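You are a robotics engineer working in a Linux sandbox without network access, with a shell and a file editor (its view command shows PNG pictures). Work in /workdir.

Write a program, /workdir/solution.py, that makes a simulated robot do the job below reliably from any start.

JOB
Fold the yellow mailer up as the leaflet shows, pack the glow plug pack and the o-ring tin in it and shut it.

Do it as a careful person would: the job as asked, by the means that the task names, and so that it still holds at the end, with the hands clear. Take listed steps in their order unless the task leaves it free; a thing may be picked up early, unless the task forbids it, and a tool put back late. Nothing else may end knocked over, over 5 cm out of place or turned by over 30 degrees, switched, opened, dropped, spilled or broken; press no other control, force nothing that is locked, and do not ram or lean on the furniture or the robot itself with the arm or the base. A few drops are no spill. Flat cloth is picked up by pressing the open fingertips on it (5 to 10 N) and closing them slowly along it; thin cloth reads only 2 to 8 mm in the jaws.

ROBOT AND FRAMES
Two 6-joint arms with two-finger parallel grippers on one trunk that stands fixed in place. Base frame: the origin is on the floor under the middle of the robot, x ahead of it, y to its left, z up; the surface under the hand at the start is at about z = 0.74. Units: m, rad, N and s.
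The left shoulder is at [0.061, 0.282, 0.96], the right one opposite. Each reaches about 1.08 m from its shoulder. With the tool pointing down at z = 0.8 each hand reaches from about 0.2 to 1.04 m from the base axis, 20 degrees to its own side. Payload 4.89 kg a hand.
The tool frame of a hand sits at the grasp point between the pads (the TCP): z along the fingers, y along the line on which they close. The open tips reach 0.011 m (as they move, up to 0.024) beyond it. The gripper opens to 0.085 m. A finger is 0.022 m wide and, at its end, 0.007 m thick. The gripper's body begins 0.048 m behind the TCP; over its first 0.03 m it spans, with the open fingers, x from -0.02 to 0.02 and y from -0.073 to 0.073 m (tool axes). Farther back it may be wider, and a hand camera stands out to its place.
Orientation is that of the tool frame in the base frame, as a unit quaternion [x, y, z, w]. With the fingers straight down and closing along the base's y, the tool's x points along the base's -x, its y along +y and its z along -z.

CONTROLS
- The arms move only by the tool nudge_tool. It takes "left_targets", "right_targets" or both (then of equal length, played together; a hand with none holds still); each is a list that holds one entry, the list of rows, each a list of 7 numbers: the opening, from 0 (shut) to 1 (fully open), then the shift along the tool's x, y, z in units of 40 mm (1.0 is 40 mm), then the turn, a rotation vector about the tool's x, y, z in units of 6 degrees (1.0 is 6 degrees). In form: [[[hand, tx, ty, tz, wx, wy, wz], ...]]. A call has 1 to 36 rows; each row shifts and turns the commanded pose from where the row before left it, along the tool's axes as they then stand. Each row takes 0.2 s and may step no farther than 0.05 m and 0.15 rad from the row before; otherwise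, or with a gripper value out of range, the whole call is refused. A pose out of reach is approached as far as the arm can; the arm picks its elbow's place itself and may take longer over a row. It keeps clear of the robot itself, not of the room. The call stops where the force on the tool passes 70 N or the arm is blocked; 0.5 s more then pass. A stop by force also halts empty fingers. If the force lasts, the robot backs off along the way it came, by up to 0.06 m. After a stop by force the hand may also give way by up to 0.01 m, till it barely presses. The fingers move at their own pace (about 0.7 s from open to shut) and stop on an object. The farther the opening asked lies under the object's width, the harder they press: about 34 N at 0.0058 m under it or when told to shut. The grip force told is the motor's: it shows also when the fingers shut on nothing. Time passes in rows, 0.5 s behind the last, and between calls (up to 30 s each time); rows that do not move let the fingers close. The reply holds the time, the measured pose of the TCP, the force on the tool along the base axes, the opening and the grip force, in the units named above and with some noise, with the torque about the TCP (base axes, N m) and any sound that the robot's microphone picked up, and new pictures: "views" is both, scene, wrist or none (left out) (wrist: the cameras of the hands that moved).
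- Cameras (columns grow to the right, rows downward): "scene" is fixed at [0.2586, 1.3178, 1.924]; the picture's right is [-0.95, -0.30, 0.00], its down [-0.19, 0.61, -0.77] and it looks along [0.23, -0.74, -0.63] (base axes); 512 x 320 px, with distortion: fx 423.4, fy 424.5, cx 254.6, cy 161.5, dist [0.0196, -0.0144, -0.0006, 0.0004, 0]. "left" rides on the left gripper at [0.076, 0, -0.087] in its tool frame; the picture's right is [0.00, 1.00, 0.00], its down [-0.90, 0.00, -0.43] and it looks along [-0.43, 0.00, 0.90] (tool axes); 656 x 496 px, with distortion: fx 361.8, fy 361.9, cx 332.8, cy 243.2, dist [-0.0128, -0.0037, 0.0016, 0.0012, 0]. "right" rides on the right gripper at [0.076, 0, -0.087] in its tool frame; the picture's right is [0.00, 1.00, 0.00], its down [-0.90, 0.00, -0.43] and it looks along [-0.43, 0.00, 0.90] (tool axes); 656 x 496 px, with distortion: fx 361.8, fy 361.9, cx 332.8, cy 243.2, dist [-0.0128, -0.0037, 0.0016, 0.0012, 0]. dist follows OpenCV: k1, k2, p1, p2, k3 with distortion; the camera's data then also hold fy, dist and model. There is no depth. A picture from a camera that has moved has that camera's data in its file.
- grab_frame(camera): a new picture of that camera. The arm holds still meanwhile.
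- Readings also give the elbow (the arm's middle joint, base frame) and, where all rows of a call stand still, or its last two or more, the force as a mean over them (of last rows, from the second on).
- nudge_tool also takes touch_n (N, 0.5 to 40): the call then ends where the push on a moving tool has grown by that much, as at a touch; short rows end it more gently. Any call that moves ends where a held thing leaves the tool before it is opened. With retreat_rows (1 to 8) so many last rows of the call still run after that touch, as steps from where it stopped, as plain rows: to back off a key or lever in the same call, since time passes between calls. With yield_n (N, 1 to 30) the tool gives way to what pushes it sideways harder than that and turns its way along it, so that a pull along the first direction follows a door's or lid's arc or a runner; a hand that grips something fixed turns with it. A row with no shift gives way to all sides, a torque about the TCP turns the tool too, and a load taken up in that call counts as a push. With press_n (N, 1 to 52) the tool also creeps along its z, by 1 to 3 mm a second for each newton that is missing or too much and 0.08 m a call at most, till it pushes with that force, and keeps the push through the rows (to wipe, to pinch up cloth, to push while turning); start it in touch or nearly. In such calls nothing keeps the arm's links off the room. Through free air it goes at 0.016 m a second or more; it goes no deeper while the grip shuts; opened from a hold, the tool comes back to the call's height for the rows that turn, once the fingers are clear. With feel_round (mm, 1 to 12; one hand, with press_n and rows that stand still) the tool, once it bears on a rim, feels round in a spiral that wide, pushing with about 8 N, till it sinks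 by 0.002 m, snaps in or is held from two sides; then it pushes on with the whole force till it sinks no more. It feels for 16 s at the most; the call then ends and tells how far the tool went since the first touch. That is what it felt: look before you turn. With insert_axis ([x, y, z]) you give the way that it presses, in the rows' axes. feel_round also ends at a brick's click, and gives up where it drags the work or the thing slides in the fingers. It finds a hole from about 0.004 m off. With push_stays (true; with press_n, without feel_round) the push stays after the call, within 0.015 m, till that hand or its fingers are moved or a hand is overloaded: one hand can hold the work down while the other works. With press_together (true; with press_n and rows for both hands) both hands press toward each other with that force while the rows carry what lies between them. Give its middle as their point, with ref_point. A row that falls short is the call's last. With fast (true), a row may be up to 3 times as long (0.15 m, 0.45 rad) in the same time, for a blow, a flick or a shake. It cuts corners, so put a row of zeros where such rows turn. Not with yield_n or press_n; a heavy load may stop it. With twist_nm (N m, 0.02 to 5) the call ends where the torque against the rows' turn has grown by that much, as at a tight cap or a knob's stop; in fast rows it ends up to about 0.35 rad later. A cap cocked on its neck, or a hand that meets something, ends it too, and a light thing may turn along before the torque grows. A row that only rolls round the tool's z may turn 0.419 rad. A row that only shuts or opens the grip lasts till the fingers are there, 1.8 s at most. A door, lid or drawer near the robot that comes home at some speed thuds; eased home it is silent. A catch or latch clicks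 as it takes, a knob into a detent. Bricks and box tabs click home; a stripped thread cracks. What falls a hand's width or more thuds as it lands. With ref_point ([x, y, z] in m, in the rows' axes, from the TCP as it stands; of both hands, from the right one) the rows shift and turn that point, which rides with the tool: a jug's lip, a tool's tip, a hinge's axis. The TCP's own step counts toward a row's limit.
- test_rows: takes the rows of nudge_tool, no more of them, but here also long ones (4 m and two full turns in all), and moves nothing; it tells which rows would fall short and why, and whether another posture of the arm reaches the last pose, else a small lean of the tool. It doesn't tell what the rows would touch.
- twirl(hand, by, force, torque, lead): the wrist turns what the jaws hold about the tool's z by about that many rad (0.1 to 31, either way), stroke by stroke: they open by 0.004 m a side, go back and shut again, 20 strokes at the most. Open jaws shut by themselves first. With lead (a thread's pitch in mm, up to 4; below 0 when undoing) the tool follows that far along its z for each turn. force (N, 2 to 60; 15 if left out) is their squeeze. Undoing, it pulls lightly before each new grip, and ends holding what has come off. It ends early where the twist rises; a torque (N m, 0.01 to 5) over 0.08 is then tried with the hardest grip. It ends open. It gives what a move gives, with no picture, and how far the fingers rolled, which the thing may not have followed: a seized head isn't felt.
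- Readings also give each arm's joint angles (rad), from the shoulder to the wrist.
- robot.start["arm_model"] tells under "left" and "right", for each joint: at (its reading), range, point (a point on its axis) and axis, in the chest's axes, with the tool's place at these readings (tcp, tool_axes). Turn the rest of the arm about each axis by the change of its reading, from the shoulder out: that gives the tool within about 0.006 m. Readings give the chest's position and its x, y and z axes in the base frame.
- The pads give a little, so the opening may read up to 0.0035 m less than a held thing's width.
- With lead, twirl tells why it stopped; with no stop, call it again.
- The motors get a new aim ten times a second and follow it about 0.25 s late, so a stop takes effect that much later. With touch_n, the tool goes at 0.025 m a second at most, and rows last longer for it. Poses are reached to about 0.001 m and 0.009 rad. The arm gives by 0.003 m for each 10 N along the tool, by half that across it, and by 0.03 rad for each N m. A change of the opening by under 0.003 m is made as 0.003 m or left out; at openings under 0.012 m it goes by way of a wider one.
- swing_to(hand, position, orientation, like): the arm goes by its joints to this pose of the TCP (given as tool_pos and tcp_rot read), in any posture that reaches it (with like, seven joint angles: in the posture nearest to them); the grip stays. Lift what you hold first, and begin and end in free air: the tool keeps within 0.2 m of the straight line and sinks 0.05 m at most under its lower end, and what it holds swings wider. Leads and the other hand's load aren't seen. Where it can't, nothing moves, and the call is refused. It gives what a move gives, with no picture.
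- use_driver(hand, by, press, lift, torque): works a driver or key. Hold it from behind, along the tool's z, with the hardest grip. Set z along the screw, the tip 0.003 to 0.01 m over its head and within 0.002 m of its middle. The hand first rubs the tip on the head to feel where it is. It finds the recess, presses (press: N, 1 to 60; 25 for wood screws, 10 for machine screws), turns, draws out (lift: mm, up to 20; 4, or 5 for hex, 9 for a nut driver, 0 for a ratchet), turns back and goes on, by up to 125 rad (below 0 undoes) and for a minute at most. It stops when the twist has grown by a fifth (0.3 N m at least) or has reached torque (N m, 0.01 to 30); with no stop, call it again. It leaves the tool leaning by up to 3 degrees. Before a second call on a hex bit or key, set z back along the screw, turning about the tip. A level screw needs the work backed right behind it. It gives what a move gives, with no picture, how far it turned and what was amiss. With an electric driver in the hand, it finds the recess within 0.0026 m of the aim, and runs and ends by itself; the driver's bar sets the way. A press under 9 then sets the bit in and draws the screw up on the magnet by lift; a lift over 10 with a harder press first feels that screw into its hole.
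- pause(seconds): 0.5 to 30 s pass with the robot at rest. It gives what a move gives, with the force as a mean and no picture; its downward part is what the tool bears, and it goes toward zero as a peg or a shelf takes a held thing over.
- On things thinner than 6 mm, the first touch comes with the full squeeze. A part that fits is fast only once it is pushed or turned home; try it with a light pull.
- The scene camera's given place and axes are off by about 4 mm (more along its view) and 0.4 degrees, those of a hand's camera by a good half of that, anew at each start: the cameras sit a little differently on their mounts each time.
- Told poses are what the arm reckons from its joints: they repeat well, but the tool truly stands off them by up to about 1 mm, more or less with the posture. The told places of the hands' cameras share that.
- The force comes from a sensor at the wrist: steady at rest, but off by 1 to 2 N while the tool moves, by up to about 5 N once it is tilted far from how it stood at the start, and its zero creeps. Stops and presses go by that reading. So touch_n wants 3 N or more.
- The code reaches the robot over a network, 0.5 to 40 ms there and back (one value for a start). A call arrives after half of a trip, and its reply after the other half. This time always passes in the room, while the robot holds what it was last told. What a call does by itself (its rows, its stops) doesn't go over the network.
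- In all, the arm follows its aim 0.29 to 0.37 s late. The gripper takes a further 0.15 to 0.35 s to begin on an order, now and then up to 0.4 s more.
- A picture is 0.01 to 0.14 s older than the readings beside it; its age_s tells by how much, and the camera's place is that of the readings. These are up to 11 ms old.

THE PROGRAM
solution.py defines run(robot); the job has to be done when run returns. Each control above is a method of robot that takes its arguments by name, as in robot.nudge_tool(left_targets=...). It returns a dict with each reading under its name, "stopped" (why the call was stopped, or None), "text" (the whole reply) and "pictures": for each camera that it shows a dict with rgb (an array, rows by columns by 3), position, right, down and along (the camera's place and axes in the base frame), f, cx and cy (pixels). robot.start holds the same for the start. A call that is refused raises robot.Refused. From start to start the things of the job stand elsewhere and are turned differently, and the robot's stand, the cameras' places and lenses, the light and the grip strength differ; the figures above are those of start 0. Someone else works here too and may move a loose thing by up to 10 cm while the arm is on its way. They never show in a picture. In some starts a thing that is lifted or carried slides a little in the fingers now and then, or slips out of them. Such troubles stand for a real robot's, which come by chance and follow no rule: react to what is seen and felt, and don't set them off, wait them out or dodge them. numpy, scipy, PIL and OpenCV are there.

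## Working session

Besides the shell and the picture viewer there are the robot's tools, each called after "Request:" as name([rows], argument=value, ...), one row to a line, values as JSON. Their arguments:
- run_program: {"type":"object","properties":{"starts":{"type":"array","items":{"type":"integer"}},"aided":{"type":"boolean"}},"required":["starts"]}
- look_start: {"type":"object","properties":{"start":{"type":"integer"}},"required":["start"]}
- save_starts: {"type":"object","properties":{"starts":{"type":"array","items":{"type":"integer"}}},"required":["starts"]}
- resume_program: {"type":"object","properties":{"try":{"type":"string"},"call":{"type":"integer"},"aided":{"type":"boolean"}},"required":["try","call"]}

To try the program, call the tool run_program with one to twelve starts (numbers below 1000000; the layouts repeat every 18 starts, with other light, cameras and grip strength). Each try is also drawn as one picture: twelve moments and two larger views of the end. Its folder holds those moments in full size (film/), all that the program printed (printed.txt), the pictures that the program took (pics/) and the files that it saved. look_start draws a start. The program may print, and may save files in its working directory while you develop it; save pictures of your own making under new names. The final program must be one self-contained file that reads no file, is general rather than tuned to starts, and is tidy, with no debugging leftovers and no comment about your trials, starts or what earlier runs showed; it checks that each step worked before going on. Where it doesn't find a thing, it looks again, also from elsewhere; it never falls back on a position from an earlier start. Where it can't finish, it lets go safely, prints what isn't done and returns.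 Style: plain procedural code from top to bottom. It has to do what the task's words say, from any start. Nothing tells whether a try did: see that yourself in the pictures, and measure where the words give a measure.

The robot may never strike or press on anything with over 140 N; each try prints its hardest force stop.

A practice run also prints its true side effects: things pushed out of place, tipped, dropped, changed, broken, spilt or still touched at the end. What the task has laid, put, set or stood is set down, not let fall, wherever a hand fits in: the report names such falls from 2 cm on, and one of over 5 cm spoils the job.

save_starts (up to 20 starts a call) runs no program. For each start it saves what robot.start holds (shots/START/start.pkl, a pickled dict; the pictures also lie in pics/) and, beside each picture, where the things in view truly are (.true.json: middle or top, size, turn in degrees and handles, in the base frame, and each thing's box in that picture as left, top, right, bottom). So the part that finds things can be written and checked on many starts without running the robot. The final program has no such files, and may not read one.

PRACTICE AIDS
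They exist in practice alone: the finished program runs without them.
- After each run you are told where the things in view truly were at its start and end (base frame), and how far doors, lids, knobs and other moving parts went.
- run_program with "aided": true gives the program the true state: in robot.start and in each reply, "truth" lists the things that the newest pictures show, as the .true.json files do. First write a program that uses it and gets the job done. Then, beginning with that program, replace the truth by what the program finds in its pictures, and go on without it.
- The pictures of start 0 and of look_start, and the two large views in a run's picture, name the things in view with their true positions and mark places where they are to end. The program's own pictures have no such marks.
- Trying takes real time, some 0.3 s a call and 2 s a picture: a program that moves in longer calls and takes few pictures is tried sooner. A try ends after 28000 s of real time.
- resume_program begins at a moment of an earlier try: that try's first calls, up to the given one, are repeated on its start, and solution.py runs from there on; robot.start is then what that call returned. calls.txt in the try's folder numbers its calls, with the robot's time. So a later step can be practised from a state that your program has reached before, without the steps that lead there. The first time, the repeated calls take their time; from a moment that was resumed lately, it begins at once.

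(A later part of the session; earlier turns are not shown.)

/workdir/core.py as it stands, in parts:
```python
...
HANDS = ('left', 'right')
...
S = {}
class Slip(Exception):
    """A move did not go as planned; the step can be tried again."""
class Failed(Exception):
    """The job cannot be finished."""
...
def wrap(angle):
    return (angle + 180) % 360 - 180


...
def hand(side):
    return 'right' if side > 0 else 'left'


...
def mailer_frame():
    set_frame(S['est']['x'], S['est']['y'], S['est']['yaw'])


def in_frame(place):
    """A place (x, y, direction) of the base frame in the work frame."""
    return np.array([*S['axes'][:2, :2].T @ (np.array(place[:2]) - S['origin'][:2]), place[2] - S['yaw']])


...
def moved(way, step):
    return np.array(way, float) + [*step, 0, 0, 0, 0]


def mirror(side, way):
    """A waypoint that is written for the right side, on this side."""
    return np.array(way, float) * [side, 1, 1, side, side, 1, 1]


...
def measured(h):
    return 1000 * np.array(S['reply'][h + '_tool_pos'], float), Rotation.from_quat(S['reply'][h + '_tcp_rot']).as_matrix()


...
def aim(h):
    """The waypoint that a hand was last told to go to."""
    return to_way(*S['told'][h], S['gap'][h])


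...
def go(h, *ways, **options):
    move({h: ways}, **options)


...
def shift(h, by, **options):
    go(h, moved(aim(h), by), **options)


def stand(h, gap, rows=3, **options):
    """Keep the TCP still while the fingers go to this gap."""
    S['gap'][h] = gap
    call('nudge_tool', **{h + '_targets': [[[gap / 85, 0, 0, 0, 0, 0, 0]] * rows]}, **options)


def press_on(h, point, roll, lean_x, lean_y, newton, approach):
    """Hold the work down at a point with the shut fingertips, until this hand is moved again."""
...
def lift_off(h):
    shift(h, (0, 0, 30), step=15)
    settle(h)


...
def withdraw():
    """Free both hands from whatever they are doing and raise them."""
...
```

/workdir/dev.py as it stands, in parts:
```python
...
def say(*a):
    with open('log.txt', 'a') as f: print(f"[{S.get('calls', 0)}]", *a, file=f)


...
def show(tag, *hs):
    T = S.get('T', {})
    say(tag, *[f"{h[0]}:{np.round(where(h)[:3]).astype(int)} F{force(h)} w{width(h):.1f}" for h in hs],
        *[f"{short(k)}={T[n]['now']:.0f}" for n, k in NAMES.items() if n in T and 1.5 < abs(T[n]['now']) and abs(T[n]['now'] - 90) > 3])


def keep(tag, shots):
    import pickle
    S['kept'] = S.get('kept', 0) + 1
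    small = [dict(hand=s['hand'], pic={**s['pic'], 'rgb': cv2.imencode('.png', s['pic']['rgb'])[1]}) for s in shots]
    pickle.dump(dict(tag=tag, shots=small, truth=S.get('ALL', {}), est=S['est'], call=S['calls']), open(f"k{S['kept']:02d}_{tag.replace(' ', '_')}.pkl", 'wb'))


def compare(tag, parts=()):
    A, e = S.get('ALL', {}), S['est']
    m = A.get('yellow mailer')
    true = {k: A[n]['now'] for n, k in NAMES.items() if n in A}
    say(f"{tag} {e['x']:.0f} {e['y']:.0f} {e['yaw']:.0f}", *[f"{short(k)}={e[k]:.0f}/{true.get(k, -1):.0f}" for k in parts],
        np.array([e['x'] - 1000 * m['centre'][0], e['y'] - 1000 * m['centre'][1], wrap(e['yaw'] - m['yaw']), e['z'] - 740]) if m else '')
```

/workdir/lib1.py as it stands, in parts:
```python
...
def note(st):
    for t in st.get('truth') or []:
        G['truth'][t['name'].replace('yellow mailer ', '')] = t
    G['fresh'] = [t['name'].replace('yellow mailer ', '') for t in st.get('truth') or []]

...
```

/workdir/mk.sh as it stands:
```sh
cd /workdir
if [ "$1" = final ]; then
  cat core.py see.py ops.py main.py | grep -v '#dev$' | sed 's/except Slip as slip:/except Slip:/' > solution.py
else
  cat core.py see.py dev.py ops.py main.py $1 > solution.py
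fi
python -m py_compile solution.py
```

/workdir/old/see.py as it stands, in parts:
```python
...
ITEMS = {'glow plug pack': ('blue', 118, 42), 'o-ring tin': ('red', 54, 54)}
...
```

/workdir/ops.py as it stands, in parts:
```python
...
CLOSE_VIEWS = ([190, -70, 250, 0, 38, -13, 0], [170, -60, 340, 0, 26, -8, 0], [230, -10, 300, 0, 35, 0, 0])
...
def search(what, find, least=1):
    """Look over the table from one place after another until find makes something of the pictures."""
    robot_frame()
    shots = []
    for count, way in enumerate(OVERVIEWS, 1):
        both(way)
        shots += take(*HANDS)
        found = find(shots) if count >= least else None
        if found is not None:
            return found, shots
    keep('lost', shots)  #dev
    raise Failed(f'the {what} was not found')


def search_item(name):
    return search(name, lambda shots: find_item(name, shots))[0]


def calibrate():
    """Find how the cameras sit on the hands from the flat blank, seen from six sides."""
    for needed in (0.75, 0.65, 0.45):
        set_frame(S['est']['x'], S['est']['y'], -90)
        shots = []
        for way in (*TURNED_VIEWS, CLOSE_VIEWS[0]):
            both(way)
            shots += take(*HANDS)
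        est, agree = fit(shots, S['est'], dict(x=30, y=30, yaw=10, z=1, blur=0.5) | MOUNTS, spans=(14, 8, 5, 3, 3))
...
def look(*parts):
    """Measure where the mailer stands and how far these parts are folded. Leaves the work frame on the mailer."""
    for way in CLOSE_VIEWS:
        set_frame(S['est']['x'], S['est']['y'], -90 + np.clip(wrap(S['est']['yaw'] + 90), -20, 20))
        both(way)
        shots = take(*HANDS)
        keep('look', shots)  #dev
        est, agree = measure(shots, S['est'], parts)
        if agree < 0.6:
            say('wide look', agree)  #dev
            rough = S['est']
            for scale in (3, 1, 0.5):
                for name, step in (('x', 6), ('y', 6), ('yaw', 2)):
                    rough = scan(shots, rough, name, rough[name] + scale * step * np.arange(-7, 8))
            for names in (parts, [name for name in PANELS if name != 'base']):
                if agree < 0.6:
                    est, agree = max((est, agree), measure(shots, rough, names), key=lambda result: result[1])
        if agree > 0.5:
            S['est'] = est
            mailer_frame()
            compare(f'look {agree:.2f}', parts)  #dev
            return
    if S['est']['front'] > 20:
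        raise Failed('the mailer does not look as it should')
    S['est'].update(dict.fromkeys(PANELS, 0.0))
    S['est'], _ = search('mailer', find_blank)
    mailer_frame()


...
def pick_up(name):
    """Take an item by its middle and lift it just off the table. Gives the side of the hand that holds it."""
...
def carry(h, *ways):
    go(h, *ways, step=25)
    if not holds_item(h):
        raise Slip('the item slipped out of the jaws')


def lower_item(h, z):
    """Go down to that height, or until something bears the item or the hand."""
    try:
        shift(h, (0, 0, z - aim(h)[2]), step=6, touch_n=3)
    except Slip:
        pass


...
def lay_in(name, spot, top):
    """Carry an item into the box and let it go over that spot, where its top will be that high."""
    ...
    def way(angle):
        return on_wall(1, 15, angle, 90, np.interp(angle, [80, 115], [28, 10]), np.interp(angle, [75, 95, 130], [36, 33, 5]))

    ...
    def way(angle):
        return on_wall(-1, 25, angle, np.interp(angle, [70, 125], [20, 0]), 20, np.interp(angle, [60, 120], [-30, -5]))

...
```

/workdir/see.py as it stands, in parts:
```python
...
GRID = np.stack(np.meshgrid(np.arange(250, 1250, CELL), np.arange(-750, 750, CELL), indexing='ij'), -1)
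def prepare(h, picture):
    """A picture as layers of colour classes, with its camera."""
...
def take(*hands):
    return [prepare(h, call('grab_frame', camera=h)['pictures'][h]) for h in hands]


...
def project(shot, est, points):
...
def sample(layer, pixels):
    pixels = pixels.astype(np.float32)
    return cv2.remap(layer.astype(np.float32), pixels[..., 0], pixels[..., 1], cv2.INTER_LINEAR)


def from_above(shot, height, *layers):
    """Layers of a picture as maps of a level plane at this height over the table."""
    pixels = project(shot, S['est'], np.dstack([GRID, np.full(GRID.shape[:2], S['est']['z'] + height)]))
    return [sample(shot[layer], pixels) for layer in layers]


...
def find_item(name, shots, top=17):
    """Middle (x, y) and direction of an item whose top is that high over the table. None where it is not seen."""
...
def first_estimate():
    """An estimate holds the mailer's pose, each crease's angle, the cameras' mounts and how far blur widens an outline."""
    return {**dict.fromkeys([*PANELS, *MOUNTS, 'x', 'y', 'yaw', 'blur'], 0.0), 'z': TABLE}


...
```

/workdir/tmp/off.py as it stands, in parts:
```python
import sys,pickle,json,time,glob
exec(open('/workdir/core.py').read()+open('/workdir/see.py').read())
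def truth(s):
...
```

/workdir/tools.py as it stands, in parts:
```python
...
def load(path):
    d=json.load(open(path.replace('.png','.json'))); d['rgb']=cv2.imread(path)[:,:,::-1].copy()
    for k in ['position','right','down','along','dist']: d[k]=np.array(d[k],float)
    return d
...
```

View /workdir/tmp/m128.png

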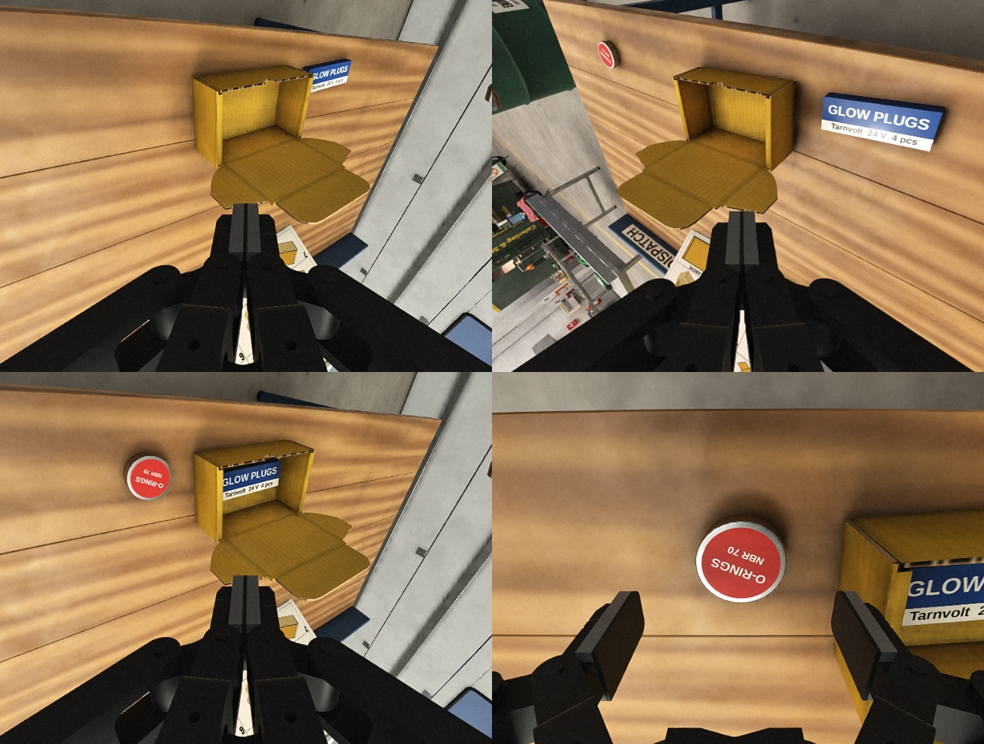

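```bash
cd /workdir && cp ops.py old/ops_v3.py && cp see.py old/see_v3.py && cp main.py old/main_v3.py && cp core.py old/core_v3.py && sed -n 186,266p ops.py; grep -n "hold_box" ops.py; python - <<E
import re
for d in ('126','131','132'):
    L=[l.split() for l in open(f'runs/059_start{d}/calls.txt')]
    print(d,[l[0] for l in L if l[3]=='grab_frame'][-22:])
E
```

```text
            return
    raise Failed('the items could not be set aside')


def lay_in(name, spot, top):
    """Carry an item into the box and let it go over that spot, where its top will be that high."""
    side = pick_up(name)
    mailer_frame()
    h = hand(side)
    x, _, z, roll, _, _, gap = aim(h)
    # The hand leans forward to clear the upright lid; the pack's length runs across the box.
    roll, lean = (0, -4) if name == 'o-ring tin' else (90 if roll > 0 else -90, -7)
    low, high = [side * 200, -10, z, roll, 0, 0, gap], [side * 200, -30, 88, roll, 0, lean, gap]
    above = [[spot[0], -30, 88, roll, 0, lean, gap], [*spot, 85, roll, 0, lean, gap]]
    carry(h, [side * max(abs(x), 220), -10, *aim(h)[2:]], low)
    carry(h, high, *above)
    lower_item(h, top - 11)
    show('down', h)  #dev
    if where(h)[2] > top + 8:
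        carry(h, *above[::-1], high, moved(low, (0, 0, 15)))
        lower_item(h, 6)
        raise Slip(f'the {name} did not go into the box')
    release_item(h, 10)
    go(h, [*spot, 100, roll, 0, lean, gap + 10], [spot[0], -50, 130, roll, 0, lean, gap + 10],
       [side * 150, -70, 230, roll / 2, side * 15, lean, 0])


def item_in_box(name, top):
    """Where an item lies in the box, seen from above, as (X, Y, direction). None where it is not there."""
    for side, roll in ((-1, 0), (1, 90)):
        h = hand(side)
        mailer_frame()
        go(h, [0, -30, 240, roll, 0, -5, 85], [-roll / 2, -10 - roll / 4, 150, roll, 0, -8, 85])
        shots = take(h)
        keep('inside', shots)  #dev
        place = find_item(name, shots, top)
        go(h, [0, -40, 240, roll, 0, -5, 0], mirror(side, CLOSE_VIEWS[0]))
        say(name, 'inside', None if place is None else in_frame(place))  #dev
        if place is not None and np.all(np.abs(in_frame(place)[:2]) < [70, 45]):
            return in_frame(place)
    return None


def hold_box():
    press_on('right', (83, -34, 62), 0, 57, 0, 18, approach=30)


def slide_item(place, spot, top):
    """Move an item that lies in the box under a light press of the fingertips."""
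    ways = [[x, y, top + 3, 0, 0, -8, 0] for x, y in np.linspace(place[:2], spot, 6)]
    hold_box()
    go('left', moved(ways[0], (0, -25, 200)), moved(ways[0], (0, 0, 60)))
    go('left', ways[0], touch_n=6)
    go('left', *[ways[0]] * 4, *ways, press_n=5)
    lift_off('left')
    shift('left', (0, -30, 170))
    lift_off('right')


def pack(name, spot, top, least, most):
    """Lay an item on a spot in the box, and see that its middle lies between least and most (X, Y). Gives where it lies."""
    place = None
    for _ in range(6):
        try:
            if place is None:
                lay_in(name, spot, top)
            else:
                slide_item(place, spot, top)
        except Slip as slip:
            say('slip', slip)  #dev
            withdraw()
        look()
        place = item_in_box(name, top)
        if place is not None and np.all(place[:2] > least) and np.all(place[:2] < most):
            return place
    raise Failed(f'the {name} is not in the box')


# ---------------------------------------------------------------- bringing the blank to the table's edge

def drag(*poses):
229:def hold_box():
236:    hold_box()
572:    hold_box()
610:        hold_box()
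126 ['183', '184', '217', '218', '221', '223', '234', '235', '237', '241', '243', '254', '255', '257', '272', '273', '287', '288', '304', '305', '320', '321']
131 ['186', '187', '222', '223', '226', '228', '239', '240', '242', '246', '248', '259', '260', '262', '277', '278', '292', '293', '309', '310', '326', '327']
132 ['183', '184', '217', '218', '221', '223', '234', '235', '237', '241', '243', '254', '255', '257', '272', '273', '287', '288', '304', '305', '321', '322']
```

```bash
cd /workdir && python - <<'E'
s=open('see.py').read()
s=s.replace('''    return found


# ---------------------------------------------------------------- the model of the mailer
''','''    return found


def find_colour(name, shots):
    """Middle (x, y) and height of an item's coloured face near the mailer, however it lies. None unless two pictures show it."""
    near = (np.linalg.norm(GRID - [S['est']['x'], S['est']['y']], axis=2) < 280) & (GRID[..., 0] > S['edge'])
    most, found = 60, None
    for height in range(12, 90, 5):
        views = near * sum(from_above(shot, height, ITEMS[name][0])[0] > 0.5 for shot in shots)
        pairs = views * (views - 1) / 2
        if pairs.sum() > most:
            most, found = pairs.sum(), np.array([*np.tensordot(pairs, GRID) / pairs.sum(), height])
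    return found


# ---------------------------------------------------------------- the model of the mailer
''')
open('see.py','w').write(s)
s=open('ops.py').read()
a=s.index('def item_in_box'); b=s.index("# ---------------------------------------------------------------- bringing the blank")
s=s[:a]+'''def item_at_box(name, top):
    """The middle of an item's upper face (X, Y, Z), if it lies in the box, on it or too near it for the open hand. Else None."""
    shots = look()
    for side, roll in ((-1, 0), (1, 90)):
        h = hand(side)
        go(h, [0, -30, 240, roll, 0, -5, 85], [-roll / 2, -10 - roll / 4, 150, roll, 0, -8, 85])
        shots += take(h)
        keep('inside', shots)  #dev
        place = find_item(name, shots[-1:], top)
        go(h, [0, -40, 240, roll, 0, -5, 0], mirror(side, CLOSE_VIEWS[0]))
        say(name, 'inside', None if place is None else in_frame(place), true_item(name))  #dev
        if place is not None and np.all(np.abs(in_frame(place)[:2]) < [70, 45]):
            return np.array([*in_frame(place)[:2], top])
    place = find_colour(name, shots)
    say(name, 'colour', None if place is None else (in_frame(place)[:2], place[2]))  #dev
    if place is not None and np.all(np.abs(in_frame(place)[:2]) < [185, 150]):
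        return np.array([*in_frame(place)[:2], place[2]])
    return None


def hold_box(side):
    press_on(hand(side), (side * 83, -34, 62), 0, side * 57, 0, 18, approach=30)


def slide_item(place, spot):
    """Move an item under a light press of the fingertips: inside the box to its spot, outside away from the box."""
    side, inside = 1 if place[0] > 0 else -1, np.all(np.abs(place[:2]) < [80, 52])
    goal, lean = (spot, 0) if inside else ((side * 225, place[1]), side * 25)
    rows = int(np.linalg.norm(place[:2] - goal) / 6) + 3
    h, ways = hand(side), [[x, y, place[2] + 3, 0, lean, -8, 0] for x, y in np.linspace(place[:2], goal, rows)]
    if inside:
        hold_box(-side)
    go(h, moved(ways[0], (0, -25, 200)), moved(ways[0], (0, 0, 60)))
    lower_item(h, place[2] + 3)
    go(h, *[moved(way, (0, 0, aim(h)[2] - way[2])) for way in ways[:1] * 4 + ways], press_n=5)
    show('slid', h)  #dev
    lift_off(h)
    shift(h, (0, -30, 170))
    if inside:
        lift_off(hand(-side))


def pack(name, spot, top, least, most):
    """Lay an item on a spot in the box, and see that its middle lies between least and most (X, Y). Gives where it lies."""
    place = None
    for _ in range(10):
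        try:
            if place is None:
                lay_in(name, spot, top)
            else:
                slide_item(place, spot)
        except Slip as slip:
            say('slip', slip)  #dev
            withdraw()
        place = item_at_box(name, top)
        if place is not None and np.all(place > (*least, 0)) and np.all(place < (*most, top + 10)):
            return place
    raise Failed(f'the {name} does not lie flat in the box')


'''+s[b:]
s=s.replace('hold_box()','hold_box(1)')
s=s.replace('''    """Measure where the mailer stands and how far these parts are folded. Leaves the work frame on the mailer."""''','''    """Measure where the mailer stands and how far these parts are folded. Puts the work frame on it and gives the pictures."""''')
open('ops.py','w').write(s)
d=open('dev.py').read()
d+='''

def true_item(name):
    t = S.get('ALL', {}).get(name)
    if not t: return ''
    return f"true {S['axes'].T @ (1000 * np.array(t['centre']) - S['origin'])} yaw {wrap(t['yaw'] - S['yaw']):.0f} tilt {t['tilt']:.0f}"
'''
open('dev.py','w').write(d)
E
sed -n 48,78p ops.py
```

```text
def look(*parts):
    """Measure where the mailer stands and how far these parts are folded. Puts the work frame on it and gives the pictures."""
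    for way in CLOSE_VIEWS:
        set_frame(S['est']['x'], S['est']['y'], -90 + np.clip(wrap(S['est']['yaw'] + 90), -20, 20))
        both(way)
        shots = take(*HANDS)
        keep('look', shots)  #dev
        est, agree = measure(shots, S['est'], parts)
        if agree < 0.6:
            say('wide look', agree)  #dev
            rough = S['est']
            for scale in (3, 1, 0.5):
                for name, step in (('x', 6), ('y', 6), ('yaw', 2)):
                    rough = scan(shots, rough, name, rough[name] + scale * step * np.arange(-7, 8))
            for names in (parts, [name for name in PANELS if name != 'base']):
                if agree < 0.6:
                    est, agree = max((est, agree), measure(shots, rough, names), key=lambda result: result[1])
        if agree > 0.5:
            S['est'] = est
            mailer_frame()
            compare(f'look {agree:.2f}', parts)  #dev
            return
    if S['est']['front'] > 20:
        raise Failed('the mailer does not look as it should')
    S['est'].update(dict.fromkeys(PANELS, 0.0))
    S['est'], _ = search('mailer', find_blank)
    mailer_frame()


# ---------------------------------------------------------------- the items
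```

```bash
cd /workdir && python - <<'E'
s=open('ops.py').read()
s=s.replace('''            compare(f'look {agree:.2f}', parts)  #dev
            return
''','''            compare(f'look {agree:.2f}', parts)  #dev
            return shots
''')
s=s.replace('''    S['est'], _ = search('mailer', find_blank)
    mailer_frame()

''','''    S['est'], shots = search('mailer', find_blank)
    mailer_frame()
    return shots

''')
open('ops.py','w').write(s)
E
cat > t1.py <<'E'

PLAN = {'glow plug pack': [-140, -110, -60, -35], 'o-ring tin': [150, 118, 100, 80, 60, 20]}
real_lay_in = lay_in


def lay_in(name, spot, top):
    if S.get('drop') is None:
        return real_lay_in(name, spot, top)
    X, S['drop'] = S['drop'], None
    side = 1 if X > 0 else -1
    h = hand(side)
    mailer_frame()
    t = S['ALL'][name]
    p = S['axes'].T @ (1000 * np.array(t['centre']) - S['origin'])
    breadth = ITEMS[name][2]
    gap = breadth - 3
    roll, lean = (0, -4) if name == 'o-ring tin' else (90 * side, -7)
    if abs(p[0]) < 75:
        r = roll if name == 'o-ring tin' else roll + wrap(2 * (t['yaw'] - S['yaw'])) / 2
        go(h, [p[0], -50, 230, r, 0, lean, gap + 12], [p[0], -50, 130, r, 0, lean, gap + 12], [*p[:2], 85, r, 0, lean, gap + 12], [*p[:2], top - 11, r, 0, lean, gap + 12])
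        stand(h, gap, 6)
        go(h, [*spot, 88, roll, 0, lean, gap], step=10)
        go(h, [0, -30, 88, roll, 0, lean, gap], [side * 200, -30, 88, roll, 0, lean, gap])
    else:
        assert pick_up(name) == side
        mailer_frame()
        x, _, z, r, _, _, gap = aim(h)
        roll = roll and (90 if r > 0 else -90)
        carry(h, [side * max(abs(x), 220), -10, *aim(h)[2:]], [side * 200, -10, z, roll, 0, 0, gap], [side * 200, -30, 88, roll, 0, lean, gap])
    S['carrying'] = False
    go(h, [X, -30, 88, roll, 0, lean, gap])
    stand(h, gap + 10, 6)
    say('DROP at', X, true_item(name))
    raise Slip('dropped on purpose')


def run(robot):
    st = robot.start
    S.update(robot=robot, reply=st, est=first_estimate(), items={}, clicks=0, carrying=False)
    S['reply'] = robot.nudge_tool(left_targets=[[[0] * 7]], right_targets=[[[0] * 7]], views='both')
    S.update(told={k: measured(k) for k in HANDS}, gap={k: 0.0 for k in HANDS})
    note(S['reply'])
    m = S['T']['yellow mailer']
    e = S['est']
    e.update(x=1000 * m['centre'][0], y=1000 * m['centre'][1], yaw=m['yaw'], front=89, back=89.5)
    for sd in (-1, 1):
        e.update({('wall', sd): 90, ('top', sd): 88, ('inner', sd): 92, ('front ear', sd): 90, ('back ear', sd): 90})
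    S.update(edge=e['x'] - 110, square=-90)
    mailer_frame()
    try:
        look()
        for S['drop'] in PLAN['glow plug pack'] or [None]:
            x, y, _ = pack('glow plug pack', (0, -10), 20, least=(-8, -20), most=(8, 2))
            say('PACKED', true_item('glow plug pack'))
        for S['drop'] in PLAN['o-ring tin']:
            pack('o-ring tin', (x, max(y + 2, -10)), 37, least=(-36, -17), most=(36, 45))
            say('PACKED', true_item('o-ring tin'))
    except (Failed, Slip) as trouble:
        withdraw()
        print('Stopped', trouble)
E
sh mk.sh t1.py
```

```text
(no output)
```

Request:
resume_program(try="059_start132", call=216, aided=true)

```text
start 132: the program ran to its end; ended at 884 s after 266 calls; force stops 1, the hardest at 70 N; side effects: oring tin was dropped, not set down; o-ring tin was let fall 8 cm into its place; picture: runs/060_start132/film.png
truly, at the start (base frame, m): yellow mailer middle [0.767, -0.021, 0.741], turned 172.0 degrees; glow plug pack middle [0.697, 0.412, 0.748], turned -169.0 degrees; yellow mailer inside top [0.766, -0.025, 0.743], turned 172.0 degrees; o-ring tin middle [0.779, -0.341, 0.748], turned 34.0 degrees; yellow mailer right front ear middle [0.676, 0.072, 0.741], turned to -0.0 degrees (shut 90.0, open 0.0); yellow mailer tuck flap middle [0.734, -0.254, 0.741], turned to -0.0 degrees (shut 90.0, open 0.0); yellow mailer right lid wing middle [0.652, -0.167, 0.741], turned to 0.0 degrees (shut 90.0, open 0.0); yellow mailer front wall middle [0.778, 0.059, 0.741], turned to 0.0 degrees (shut 90.0, open 0.0); yellow mailer right inner wall middle [0.591, 0.004, 0.741], turned to -0.0 degrees (shut 90.0, open 0.0); yellow mailer right wall top middle [0.622, -0.001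, 0.741], turned to -0.0 degrees (shut 90.0, open 0.0); yellow mailer lid middle [0.745, -0.18, 0.741], turned to -0.0 degrees (shut 90.0, open 0.0); yellow mailer right outer wall middle [0.655, -0.005, 0.741], turned to -0.0 degrees (shut 90.0, open 0.0); yellow mailer right back ear middle [0.654, -0.085, 0.741], turned to 0.0 degrees (shut 90.0, open 0.0); yellow mailer left lid wing middle [0.837, -0.193, 0.741], turned to 0.0 degrees (shut 90.0, open 0.0); yellow mailer back wall middle [0.756, -0.101, 0.741], turned to -0.0 degrees (shut 90.0, open 0.0); yellow mailer left front ear middle [0.879, 0.044, 0.741], turned to -0.0 degrees (shut 90.0, open 0.0)
truly, at the end (base frame, m): yellow mailer middle [0.6, -0.017, 0.741], turned -83.0 degrees; glow plug pack middle [0.594, -0.018, 0.751], turned -82.0 degrees; yellow mailer inside top [0.604, -0.016, 0.743], turned -83.0 degrees; o-ring tin middle [0.59, -0.172, 0.748], turned -46.0 degrees; yellow mailer tuck flap middle [0.655, -0.009, 0.926], turned to 1.1 degrees (shut 90.0, open 0.0); yellow mailer left lid wing middle [0.641, 0.083, 0.851], turned to 0.1 degrees (shut 90.0, open 0.0); yellow mailer right lid wing middle [0.665, -0.102, 0.851], turned to 0.1 degrees (shut 90.0, open 0.0); yellow mailer lid middle [0.653, -0.01, 0.85], turned to -1.3 degrees (shut 90.0, open 0.0); yellow mailer right wall top middle [0.61, -0.096, 0.8], turned to 94.1 degrees (shut 90.0, open 0.0); yellow mailer left wall top middle [0.589, 0.063, 0.8], turned to 92.5 degrees (shut 90.0, open 0.0); yellow mailer right outer wall middle [0.61, -0.099, 0.771], turned to 89.5 degrees (shut 90.0, open 0.0); yellow mailer right inner wall middle [0.609, -0.092, 0.771], turned to 85.2 degrees (shut 90.0, open 0.0); yellow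 mailer left outer wall middle [0.589, 0.066, 0.771], turned to 89.5 degrees (shut 90.0, open 0.0); yellow mailer left inner wall middle [0.59, 0.059, 0.772], turned to 86.8 degrees (shut 90.0, open 0.0); yellow mailer front wall middle [0.549, -0.023, 0.771], turned to 90.7 degrees (shut 90.0, open 0.0); yellow mailer back wall middle [0.651, -0.01, 0.771], turned to 89.5 degrees (shut 90.0, open 0.0)
truly, parts that move: yellow mailer right front ear turns from 90 (shut) to 0 (open) degrees: -0 at the start, -7.2 to 146.2 on the way, 89.4 at the end; yellow mailer tuck flap turns from 90 (shut) to 0 (open) degrees: -0 at the start, -0 to 2.6 on the way, 1.1 at the end; yellow mailer right lid wing turns from 90 (shut) to 0 (open) degrees: 0 at the start, 0 to 0.1 on the way, 0.1 at the end; yellow mailer front wall turns from 90 (shut) to 0 (open) degrees: 0 at the start, -2.7 to 138.3 on the way, 90.7 at the end; yellow mailer right inner wall turns from 90 (shut) to 0 (open) degrees: -0 at the start, -0 to 108.5 on the way, 85.2 at the end; yellow mailer right wall top turns from 90 (shut) to 0 (open) degrees: -0 at the start, -0 to 98.9 on the way, 94.1 at the end; yellow mailer lid turns from 90 (shut) to 0 (open) degrees: -0 at the start, -6.1 to 9.8 on the way, -1.3 at the end; yellow mailer right outer wall turns from 90 (shut) to 0 (open) degrees: -0 at the start, -0 to 90.4 on the way, 89.5 at the end
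Stopped the o-ring tin was not found
```

```bash
cd /workdir && grep -v "dropped on purpose\|heard" runs/060_start132/log.txt | sed 's/glow plug //; s/o-ring //; s/  */ /g; s/ [lr][it]=[0-9]*//g' | cut -c1-125; ls runs/060_start132/pics | grep png | tail -14 | tr '\n' ' '
```

```text
[4] look 0.77 608 4 -88 [0. 1. 0.5 0. ]
[15] pack [695.9 412.3 10.8] grip 41.6 9.1
[19] DROP at -140 true [-134.1 -38.5 8. ] yaw 1 tilt 0
[26] look 0.74 609 -8 -84 [-0.3 0.3 0.3 0. ]
[29] pack inside [-163.8 -26.5 176.9] true [-148.5 -26.7 8. ] yaw -3 tilt 0
[32] pack inside None true [-148.5 -26.7 8. ] yaw -3 tilt 0
[32] pack colour (array([-165.7, -17.9]), np.float64(12.0))
[35] slid l:[-221 -15 20] F[ 1.7 -1.7 17.2] w0.0
[36] astray left 8
[40] look 0.73 608 -9 -83 [-0.7 -0.6 0.6 0. ]
[43] pack inside None true [-204.6 -23.1 8. ] yaw -4 tilt 0
[46] pack inside [-191.1 -23.3 176.4] true [-204.6 -23.1 8. ] yaw -4 tilt 0
[46] pack colour (array([-197. , -17.2]), np.float64(12.0))
[57] pack [563.2 195. 93.1] grip 41.6 9.2
[61] down l:[ -1 -10 18] F[-0.8 -0.2 -1.7] w41.6
[66] look 0.77 605 -8 -83 [ 0.1 -0.5 0. 0. ]
[69] pack inside [ 3.1 -8.2 180.1] true [ 3.5 -8.6 11. ] yaw -0 tilt 0
[69] PACKED true [ 3.5 -8.6 11. ] yaw -0 tilt 0
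[70] stopped: stopped in row 26 (left hand): the force on the tool passed its limit at 70 N (the reading
[70] slip stopped in row 26 (left hand): the force on the tool passed its limit at 70 N (the readings are from after the stop
[77] look 0.74 599 -10 -82 [0. 0.8 0.5 0. ]
[80] pack inside [ 3.2 -6.9 180.6] true [ 3.9 -7.6 11. ] yaw 0 tilt 0
[80] PACKED true [ 3.9 -7.6 11. ] yaw 0 tilt 0
[87] DROP at -60 true [ 6. -6.9 11. ] yaw 0 tilt 0
[94] look 0.79 598 -14 -82 [-0. 0.3 0.5 0. ]
[97] pack inside [ 1.6 -5.4 180.1] true [ 2.7 -5.4 11. ] yaw 0 tilt 0
[97] PACKED true [ 2.7 -5.4 11. ] yaw 0 tilt 0
[104] DROP at -35 true [ 3.8 -4.5 11. ] yaw 0 tilt 0
[111] look 0.76 600 -16 -82 [-0.4 0.5 0.9 0. ]
[114] pack inside [ 0.5 -5.2 179.7] true [ 0.7 -5.8 11. ] yaw 0 tilt 0
[114] PACKED true [ 0.7 -5.8 11. ] yaw 0 tilt 0
[125] tin [ 775. -341.2 45. ] grip 53.6 17.7
[129] DROP at 150 true [148.3 -26.3 8. ] yaw 122 tilt 0
[136] look 0.82 600 -16 -82 [-0.2 1.3 0.6 0. ]
[139] tin inside [133.8 -31.6 82.4] true [149.2 -25.9 8. ] yaw 122 tilt 0
[142] tin inside None true [149.2 -25.9 8. ] yaw 122 tilt 0
[142] tin colour (array([151. , -26.2]), np.float64(17.0))
[145] slid r:[221 -24 20] F[-6.1 -0.6 15.9] w0.0
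[146] astray right 7
[150] look 0.84 600 -15 -83 [-0.3 1.6 0.4 0. ]
[153] tin inside [192.6 -26.4 244.1] true [220.4 -23.4 8. ] yaw 123 tilt 0
[156] tin inside None true [220.4 -23.4 8. ] yaw 123 tilt 0
[156] tin colour (array([213.3, -20.6]), np.float64(17.0))
[167] tin [ 602.5 -237.5 0. ] grip 53.2 18.0
[171] down r:[ 2 -2 26] F[0.4 0.6 0.8] w53.2
[176] look 0.70 600 -18 -82 [-0.4 -0.6 0.9 0. ]
[179] tin inside [ -2.1 -1.2 217.1] true [-0.6 -0.5 28. ] yaw 130 tilt 0
[179] PACKED true [-0.6 -0.5 28. ] yaw 130 tilt 0
[185] DROP at 118 true [119.4 -30.2 8. ] yaw 135 tilt 0
[192] look 0.70 599 -16 -82 [-0.9 0.5 0.8 0. ]
[195] tin inside [113.4 -36. 82.2] true [120.6 -29.7 8. ] yaw 135 tilt 0
[198] tin inside None true [120.6 -29.7 8. ] yaw 135 tilt 0
[198] tin colour (array([123.3, -34.5]), np.float64(17.0))
[201] slid r:[220 -32 20] F[-6.4 0.5 15.4] w0.0
[202] astray right 7
[206] look 0.76 599 -17 -82 [-0.7 0.4 0.8 0. ]
[209] tin inside [192.1 -30. 243.8] true [219.6 -28.2 8. ] yaw 135 tilt 0
[212] tin inside None true [219.6 -28.2 8. ] yaw 135 tilt 0
[212] tin colour (array([213.4, -25.1]), np.float64(17.0))
[223] tin [ 600. -237.5 0. ] grip 53.6 17.7
[227] down r:[ 0 -2 26] F[0.7 0.7 1. ] w53.6
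[232] look 0.81 599 -16 -82 [-0.5 0.9 0.6 0. ]
[235] tin inside [ -0.9 -3.8 217.4] true [ 0.7 -1.6 28. ] yaw 143 tilt 0
[235] PACKED true [ 0.7 -1.6 28. ] yaw 143 tilt 0
[241] DROP at 100 true [153.3 -30.1 8. ] yaw 36 tilt 180
[248] look 0.76 599 -17 -82 [-0.6 0.5 0.7 0. ]
[251] tin inside None true [152.8 -30.1 8. ] yaw 36 tilt 180
[254] tin inside None true [152.8 -30.1 8. ] yaw 36 tilt 180
[254] tin colour None
500_right.png 502_left.png 515_left.png 516_right.png 518_left.png 522_right.png 525_left.png 526_right.png 528_left.png 529_right.png 531_left.png 532_right.png 534_left.png 535_right.png 
```

```bash
cd /workdir && python -c "
from PIL import Image
n=['516_right','518_left','526_right','529_right']
im=Image.new('RGB',(1312,992))
for i,k in enumerate(n): im.paste(Image.open(f'runs/060_start132/pics/{k}.png'),((i%2)*656,(i//2)*496))
im.resize((984,744)).save('tmp/m.png')
import json,numpy as np
for l in open('runs/060_start132/trace.jsonl'):
    r=json.loads(l)
    if 15<=r['n']<=25: print(r['n'],r['at'][:2],r['box'] and np.round(r['box'],0),np.round(r['left']['w']),np.round(r['left']['F']),r['ang'].get('lid'))
"
```

```text
15 ['pick_up:781', 'lay_in:1414'] [608.   3. -89.   0.] [-413.  696.   12.   11.    0.   -0.   68.] [-1. -1. -1.] -0.3
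16 ['shift:213', 'pick_up:786'] [608.   3. -89.   0.] [-413.  696.   15.   11.    0.   -0.   39.] [-1. -1. -2.] -0.3
17 ['carry:791', 'lay_in:1418'] [608.   3. -89.   0.] [-201.  -30.   87.   90.   -0.   -7.   39.] [-1. -0. -2.] -0.3
18 ['lay_in:1420', 'pack:933'] [608.   3. -89.   0.] [-140.  -30.   87.   90.    0.   -7.   39.] [-1. -0. -2.] -0.3
19 ['stand:219', 'lay_in:1421'] [609.  -8. -84.   0.] [-141.  -30.   89.   90.   -0.   -7.   49.] [-1. -1. -1.] -0.3
20 ['shift:213', 'let_go:249'] [609.  -8. -84.   0.] [-140.  -30.   89.   90.   -0.   -7.   49.] [-1. -0. -1.] -0.3
21 ['stand:219', 'let_go:250'] [609.  -8. -84.   0.] [-140.  -31.   90.   90.   -0.   -7.   61.] [-1.  0. -0.] -0.3
22 ['shift:213', 'let_go:251'] [609.  -8. -84.   0.] [-140.  -42.  180.   90.   -0.   -7.   61.] [-1. -0. -1.] -0.3
23 ['shift:213', 'withdraw:262'] [609.  -8. -84.   0.] [-141.  -41.  260.   90.   -0.   -7.   61.] [-1. -0. -1.] -0.3
24 ['both:209', 'look:723'] [609.  -8. -84.   0.] [-193.  -71.  254.   -0.  -38.  -13.   61.] [-1. -0. -2.] -0.3
```

View /workdir/tmp/m.png

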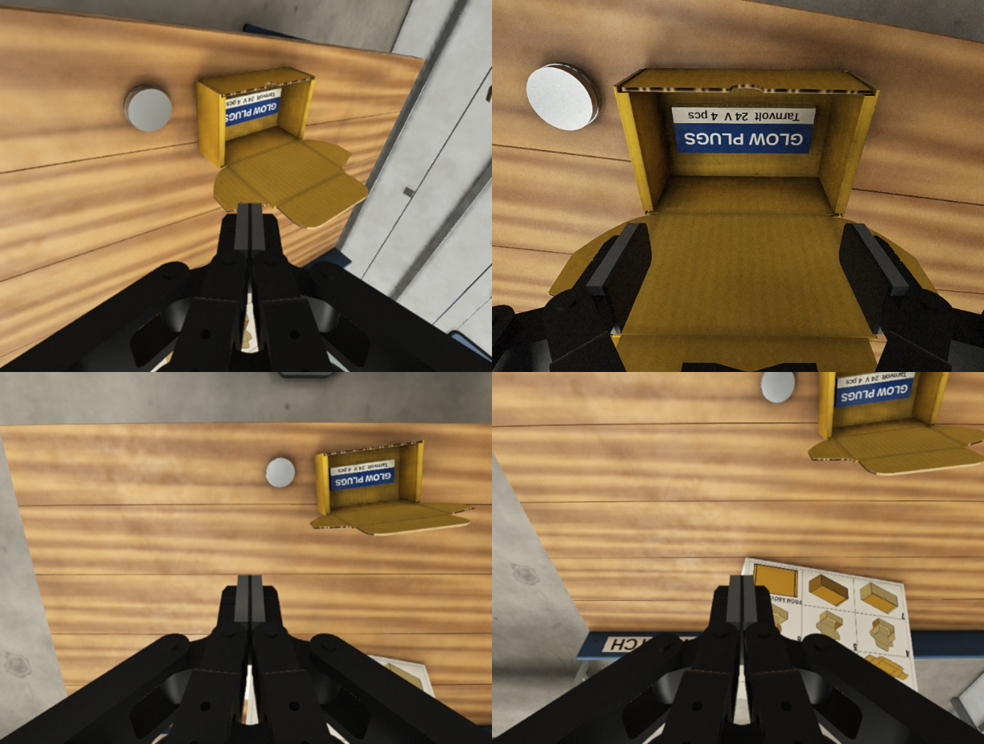

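```bash
cd /workdir && python - <<'E'
s=open('ops.py').read()
s=s.replace('''    lower_item(h, place[2] + 3)
    go(h, *[moved''','''    lower_item(h, place[2] + 3)
    shift(h, (0, 0, 4))
    go(h, *[moved''')
open('ops.py','w').write(s)
s=open('t1.py').read()
s=s.replace("PLAN = {'glow plug pack': [-140, -110, -60, -35], 'o-ring tin': [150, 118, 100, 80, 60, 20]}","PLAN = {'glow plug pack': [[-112, -60]], 'o-ring tin': [[80], [30], [3], [62]]}")
s=s.replace("if S.get('drop') is None:","if not S.get('drop'):").replace("X, S['drop'] = S['drop'], None","X = S['drop'].pop(0)")
open('t1.py','w').write(s)
E
cat > lg.sh <<'E'
grep -v "dropped on purpose\|heard\|look 0" $1/log.txt | sed 's/glow plug //; s/o-ring //; s/  */ /g; s/ [lr][it]=[0-9]*//g; s/np.float64//; s/array//' | cut -c1-125
E
sh mk.sh t1.py
```

```text
(no output)
```

Request:
resume_program(try="059_start132", call=216, aided=true)

```text
start 132: the program ran to its end; ended at 768 s after 193 calls; force stops 0; side effects: glow plug pack was let fall 3 cm into its place; picture: runs/061_start132/film.png
truly, at the start (base frame, m): yellow mailer middle [0.767, -0.021, 0.741], turned 172.0 degrees; glow plug pack middle [0.697, 0.412, 0.748], turned -169.0 degrees; yellow mailer inside top [0.766, -0.025, 0.743], turned 172.0 degrees; o-ring tin middle [0.779, -0.341, 0.748], turned 34.0 degrees; yellow mailer right front ear middle [0.676, 0.072, 0.741], turned to -0.0 degrees (shut 90.0, open 0.0); yellow mailer tuck flap middle [0.734, -0.254, 0.741], turned to -0.0 degrees (shut 90.0, open 0.0); yellow mailer right lid wing middle [0.652, -0.167, 0.741], turned to 0.0 degrees (shut 90.0, open 0.0); yellow mailer front wall middle [0.778, 0.059, 0.741], turned to 0.0 degrees (shut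 90.0, open 0.0); yellow mailer right inner wall middle [0.591, 0.004, 0.741], turned to -0.0 degrees (shut 90.0, open 0.0); yellow mailer right wall top middle [0.622, -0.001, 0.741], turned to -0.0 degrees (shut 90.0, open 0.0); yellow mailer lid middle [0.745, -0.18, 0.741], turned to -0.0 degrees (shut 90.0, open 0.0); yellow mailer right outer wall middle [0.655, -0.005, 0.741], turned to -0.0 degrees (shut 90.0, open 0.0); yellow mailer right back ear middle [0.654, -0.085, 0.741], turned to 0.0 degrees (shut 90.0, open 0.0); yellow mailer left lid wing middle [0.837, -0.193, 0.741], turned to 0.0 degrees (shut 90.0, open 0.0); yellow mailer back wall middle [0.756, -0.101, 0.741], turned to -0.0 degrees (shut 90.0, open 0.0); yellow mailer left front ear middle [0.879, 0.044, 0.741], turned to -0.0 degrees (shut 90.0, open 0.0)
truly, at the end (base frame, m): yellow mailer middle [0.614, -0.019, 0.741], turned -84.0 degrees; glow plug pack middle [0.587, 0.015, 0.784], turned -81.0 degrees; yellow mailer inside top [0.618, -0.019, 0.743], turned -84.0 degrees; o-ring tin middle [0.779, -0.341, 0.748], turned 34.0 degrees; yellow mailer right lid wing middle [0.674, -0.107, 0.851], turned to 0.1 degrees (shut 90.0, open 0.0); yellow mailer left lid wing middle [0.655, 0.079, 0.851], turned to 0.1 degrees (shut 90.0, open 0.0); yellow mailer tuck flap middle [0.663, -0.014, 0.926], turned to 1.1 degrees (shut 90.0, open 0.0); yellow mailer right wall top middle [0.622, -0.099, 0.8], turned to 94.8 degrees (shut 90.0, open 0.0); yellow mailer left wall top middle [0.605, 0.061, 0.8], turned to 93.0 degrees (shut 90.0, open 0.0); yellow mailer left front ear middle [0.576, 0.058, 0.77], turned to 89.4 degrees (shut 90.0, open 0.0); yellow mailer right front ear middle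 [0.593, -0.102, 0.77], turned to 89.4 degrees (shut 90.0, open 0.0); yellow mailer right outer wall middle [0.622, -0.102, 0.771], turned to 89.6 degrees (shut 90.0, open 0.0); yellow mailer left outer wall middle [0.605, 0.064, 0.771], turned to 89.5 degrees (shut 90.0, open 0.0); yellow mailer right inner wall middle [0.621, -0.095, 0.771], turned to 84.5 degrees (shut 90.0, open 0.0); yellow mailer left inner wall middle [0.606, 0.057, 0.771], turned to 86.2 degrees (shut 90.0, open 0.0); yellow mailer lid middle [0.664, -0.014, 0.85], turned to -0.3 degrees (shut 90.0, open 0.0)
truly, parts that move: yellow mailer right front ear turns from 90 (shut) to 0 (open) degrees: -0 at the start, -0 to 89.5 on the way, 89.4 at the end; yellow mailer tuck flap turns from 90 (shut) to 0 (open) degrees: -0 at the start, -0 to 1.1 on the way, 1.1 at the end; yellow mailer right lid wing turns from 90 (shut) to 0 (open) degrees: 0 at the start, 0 to 0.1 on the way, 0.1 at the end; yellow mailer front wall turns from 90 (shut) to 0 (open) degrees: 0 at the start, 0 to 89.5 on the way, 89.5 at the end; yellow mailer right inner wall turns from 90 (shut) to 0 (open) degrees: -0 at the start, -0 to 85.4 on the way, 84.5 at the end; yellow mailer right wall top turns from 90 (shut) to 0 (open) degrees: -0 at the start, -0 to 94.8 on the way, 94.8 at the end; yellow mailer lid turns from 90 (shut) to 0 (open) degrees: -0 at the start, -0.3 to -0 on the way, -0.3 at the end; yellow mailer right outer wall turns from 90 (shut) to 0 (open) degrees: -0 at the start, -0 to 90 on the way, 89.6 at the end
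Stopped the glow plug pack does not lie flat in the box
```

```bash
cd /workdir && sh lg.sh runs/061_start132
```

```text
[15] pack [695.7 412.5 10.9] grip 41.6 9.6
[19] DROP at -112 true [-118.5 -35.7 43. ] yaw -1 tilt 38
[29] pack inside None true [-120. -36.2 43. ] yaw -0 tilt 38
[32] pack inside None true [-120. -36.2 43. ] yaw -0 tilt 38
[32] pack colour (([-82.8, -30. ]), (67.0))
[36] slid l:[-204 -23 36] F[-0.8 -0.7 -0.4] w0.0
[37] astray left 49
[37] slip the arm fell short
[47] pack inside None true [-134.4 -31.9 39. ] yaw -0 tilt 32
[50] pack inside None true [-134.4 -31.9 39. ] yaw -0 tilt 32
[50] pack colour (([-97.7, -26.4]), (62.0))
[54] slid l:[-205 -19 36] F[-0.6 -0.2 -0.6] w0.0
[55] astray left 47
[55] slip the arm fell short
[65] pack inside None true [-136.4 -30.9 39. ] yaw -1 tilt 32
[68] pack inside None true [-136.4 -30.9 39. ] yaw -1 tilt 32
[68] pack colour (([-100.6, -25.2]), (62.0))
[72] slid l:[-206 -19 37] F[-1.1 0.2 -0.4] w0.0
[73] astray left 43
[73] slip the arm fell short
[83] pack inside [-162.4 -25.3 181. ] true [-144.3 -23.8 8. ] yaw 0 tilt 0
[86] pack inside None true [-144.3 -23.8 8. ] yaw 0 tilt 0
[86] pack colour (([-157., -19.]), (17.0))
[90] slid l:[-217 -16 19] F[ 4.7 -0.1 14.3] w0.0
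[91] astray left 12
[98] pack inside None true [-207.7 -20.7 8. ] yaw -0 tilt 0
[101] pack inside [-193.4 -20.4 180. ] true [-207.7 -20.7 8. ] yaw -0 tilt 0
[101] pack colour (([-199.8, -14.4]), (12.0))
[112] pack [571.4 187.5 95.7] grip 41.6 9.1
[116] DROP at -60 true [-39. -22.4 45. ] yaw 5 tilt 35
[126] pack inside [-53.6 1.3 169.8] true [-37.8 -22.6 45. ] yaw 5 tilt 35
[133] slid l:[ 0 -6 48] F[-1.2 -0.6 -1.1] w0.0
[134] astray left 27
[136] astray right 13
[142] pack inside [-54.6 2.9 170.9] true [-38.2 -22.7 45. ] yaw 4 tilt 35
[149] slid l:[ 0 -7 49] F[-1.3 -0.4 -0.2] w0.0
[150] astray left 26
[152] astray right 14
[158] pack inside [-52.3 0.5 170.2] true [-36.7 -22.6 44. ] yaw 4 tilt 35
[165] slid l:[ 0 -5 50] F[-1.2 -0.7 -1. ] w0.0
[166] astray left 24
[168] astray right 12
[174] pack inside [-50.3 1.5 170.2] true [-35.1 -22.3 44. ] yaw 4 tilt 35
[181] slid l:[ 0 -6 50] F[-0.8 -1.2 -0.4] w0.0
[182] astray left 24
[184] astray right 12
[190] pack inside None true [-36.9 -22.6 44. ] yaw 3 tilt 35
[193] pack inside [-66.9 -11.1 175.7] true [-36.9 -22.6 44. ] yaw 3 tilt 35
```

```bash
cd /workdir && cat > tmp/fc.py <<'E'
import sys,glob,pickle,time
sys.path.insert(0,'/workdir')
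exec(open('/workdir/core.py').read()+open('/workdir/see.py').read()+open('/workdir/dev.py').read())
for f in sorted(sum([glob.glob(f'/workdir/runs/{r}_*/k*inside.pkl') for r in sys.argv[1:]],[])):
    d=pickle.load(open(f,'rb'))
    if len(d['shots'])<4: continue
    shots=[prepare(s['hand'],{**s['pic'],'rgb':cv2.imdecode(s['pic']['rgb'],1)}) for s in d['shots']]
    S['est']=d['est']; S['edge']=498; mailer_frame(); S['ALL']=d['truth']
    t=d['truth']['o-ring tin']['centre']
    name='o-ring tin' if abs(t[1])<0.3 else 'glow plug pack'
    near = (np.linalg.norm(GRID - [S['est']['x'], S['est']['y']], axis=2) < 280) & (GRID[..., 0] > S['edge'])
    H=np.arange(-8,100,5)
    P=np.array([np.c_[GRID[near],np.full(near.sum(),S['est']['z']+h)] for h in H])
    V=sum(np.concatenate([sample(s[ITEMS[name][0]],project(s,S['est'],Q)) for Q in np.array_split(P,2,1)],1)>0.5 for s in shots)
    out=[]
    for W in (V*(V-1), V*(V-1)*(V-2), V==V.max()):
        c=np.tensordot(W,P)/max(W.sum(),1); out.append(np.round(S['axes'].T@(c-S['origin'])).astype(int))
    print(d['call'],name[:4],true_item(name).replace('  ',' '),*out,V.max(),(V==V.max()).sum())
E
python tmp/fc.py 060 061; python -c "
import json,numpy as np
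for l in open('runs/061_start132/trace.jsonl'):
    r=json.loads(l)
    if 126<=r['n']<=137: print(r['n'],r['at'][:2],r['box'] and np.round(r['box'],0),np.round(r['right']['w'][:3]),np.round(r['right']['F']))
"
```

```text
31 glow true [-148.5 -26.7  8. ] yaw -3 tilt 0 [-156  -21   22] [-162  -20   18] [-168  -19   16] 4 740
45 glow true [-204.6 -23.1  8. ] yaw -4 tilt 0 [-187  -20   20] [-186  -19   15] [-179  -21   14] 4 391
141 o-ri true [149.2 -25.9  8. ] yaw 122 tilt 0 [148 -27  19] [150 -28  19] [150 -28  19] 3 561
155 o-ri true [220.4 -23.4  8. ] yaw 123 tilt 0 [210 -21  19] [212 -15  14] [212 -15  14] 3 242
197 o-ri true [120.6 -29.7  8. ] yaw 135 tilt 0 [122 -34  17] [122 -44  19] [122 -44  19] 3 184
211 o-ri true [219.6 -28.2  8. ] yaw 135 tilt 0 [210 -25  19] [212 -18  13] [212 -18  13] 3 189
253 o-ri true [152.8 -30.1  8. ] yaw 36 tilt 180 [ -97 -592 -740] [ -97 -592 -740] [ 9 66 44] 0 627616
31 glow true [-120.  -36.2  43. ] yaw -0 tilt 38 [-99 -24  43] [-91 -25  52] [-84 -26  66] 4 226
49 glow true [-134.4 -31.9  39. ] yaw -0 tilt 32 [-119  -20   37] [-114  -20   42] [-106  -20   52] 4 344
67 glow true [-136.4 -30.9  39. ] yaw -1 tilt 32 [-122  -19   37] [-118  -19   42] [-110  -19   51] 4 336
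85 glow true [-144.3 -23.8  8. ] yaw 0 tilt 0 [-152  -21   23] [-158  -20   19] [-165  -21   17] 4 507
100 glow true [-207.7 -20.7  8. ] yaw -0 tilt 0 [-191  -16   19] [-192  -15   13] [-184  -17   11] 4 344
192 glow true [-36.9 -22.6 44. ] yaw 3 tilt 35 [-52  -9  38] [-52 -10  41] [-52 -12  47] 4 773
126 ['item_at_box:894', 'pack:940'] [613. -19. -84.   0.] [191. -69. 251.] [-1.  1.  0.]
127 ['press_on:225', 'hold_box:906'] [613. -19. -84.   0.] [ 71. -32. 105.] [-0.  1.  0.]
128 ['press_on:226', 'hold_box:906'] [613. -19. -84.   0.] [ 71. -32.  75.] [-0.  0.  1.]
129 ['stand:219', 'press_on:227'] [613. -19. -84.   0.] [ 71. -32.  67.] [-1. -3. 16.]
130 ['slide_item:917', 'pack:936'] [613. -19. -84.   0.] [ 71. -32.  67.] [-1. -4. 17.]
131 ['shift:213', 'lower_item:799'] [613. -19. -84.   0.] [ 71. -31.  67.] [-1. -3. 19.]
132 ['shift:213', 'slide_item:919'] [613. -19. -84.   0.] [ 71. -31.  67.] [-1. -3. 19.]
133 ['slide_item:920', 'pack:936'] [613. -19. -84.   0.] [ 71. -31.  67.] [-1. -3. 19.]
134 ['shift:213', 'lift_off:233'] [613. -19. -84.   0.] [ 71. -31.  67.] [-1. -2. 19.]
135 ['shift:213', 'slide_item:923'] [613. -19. -84.   0.] [ 71. -31.  67.] [-1. -1. 19.]
136 ['shift:213', 'lift_off:233'] [613. -19. -84.   0.] [ 71. -32.  91.] [-1.  0.  0.]
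137 ['both:209', 'look:723'] [613. -19. -84.   0.] [190. -69. 251.] [-0.  0.  1.]
```

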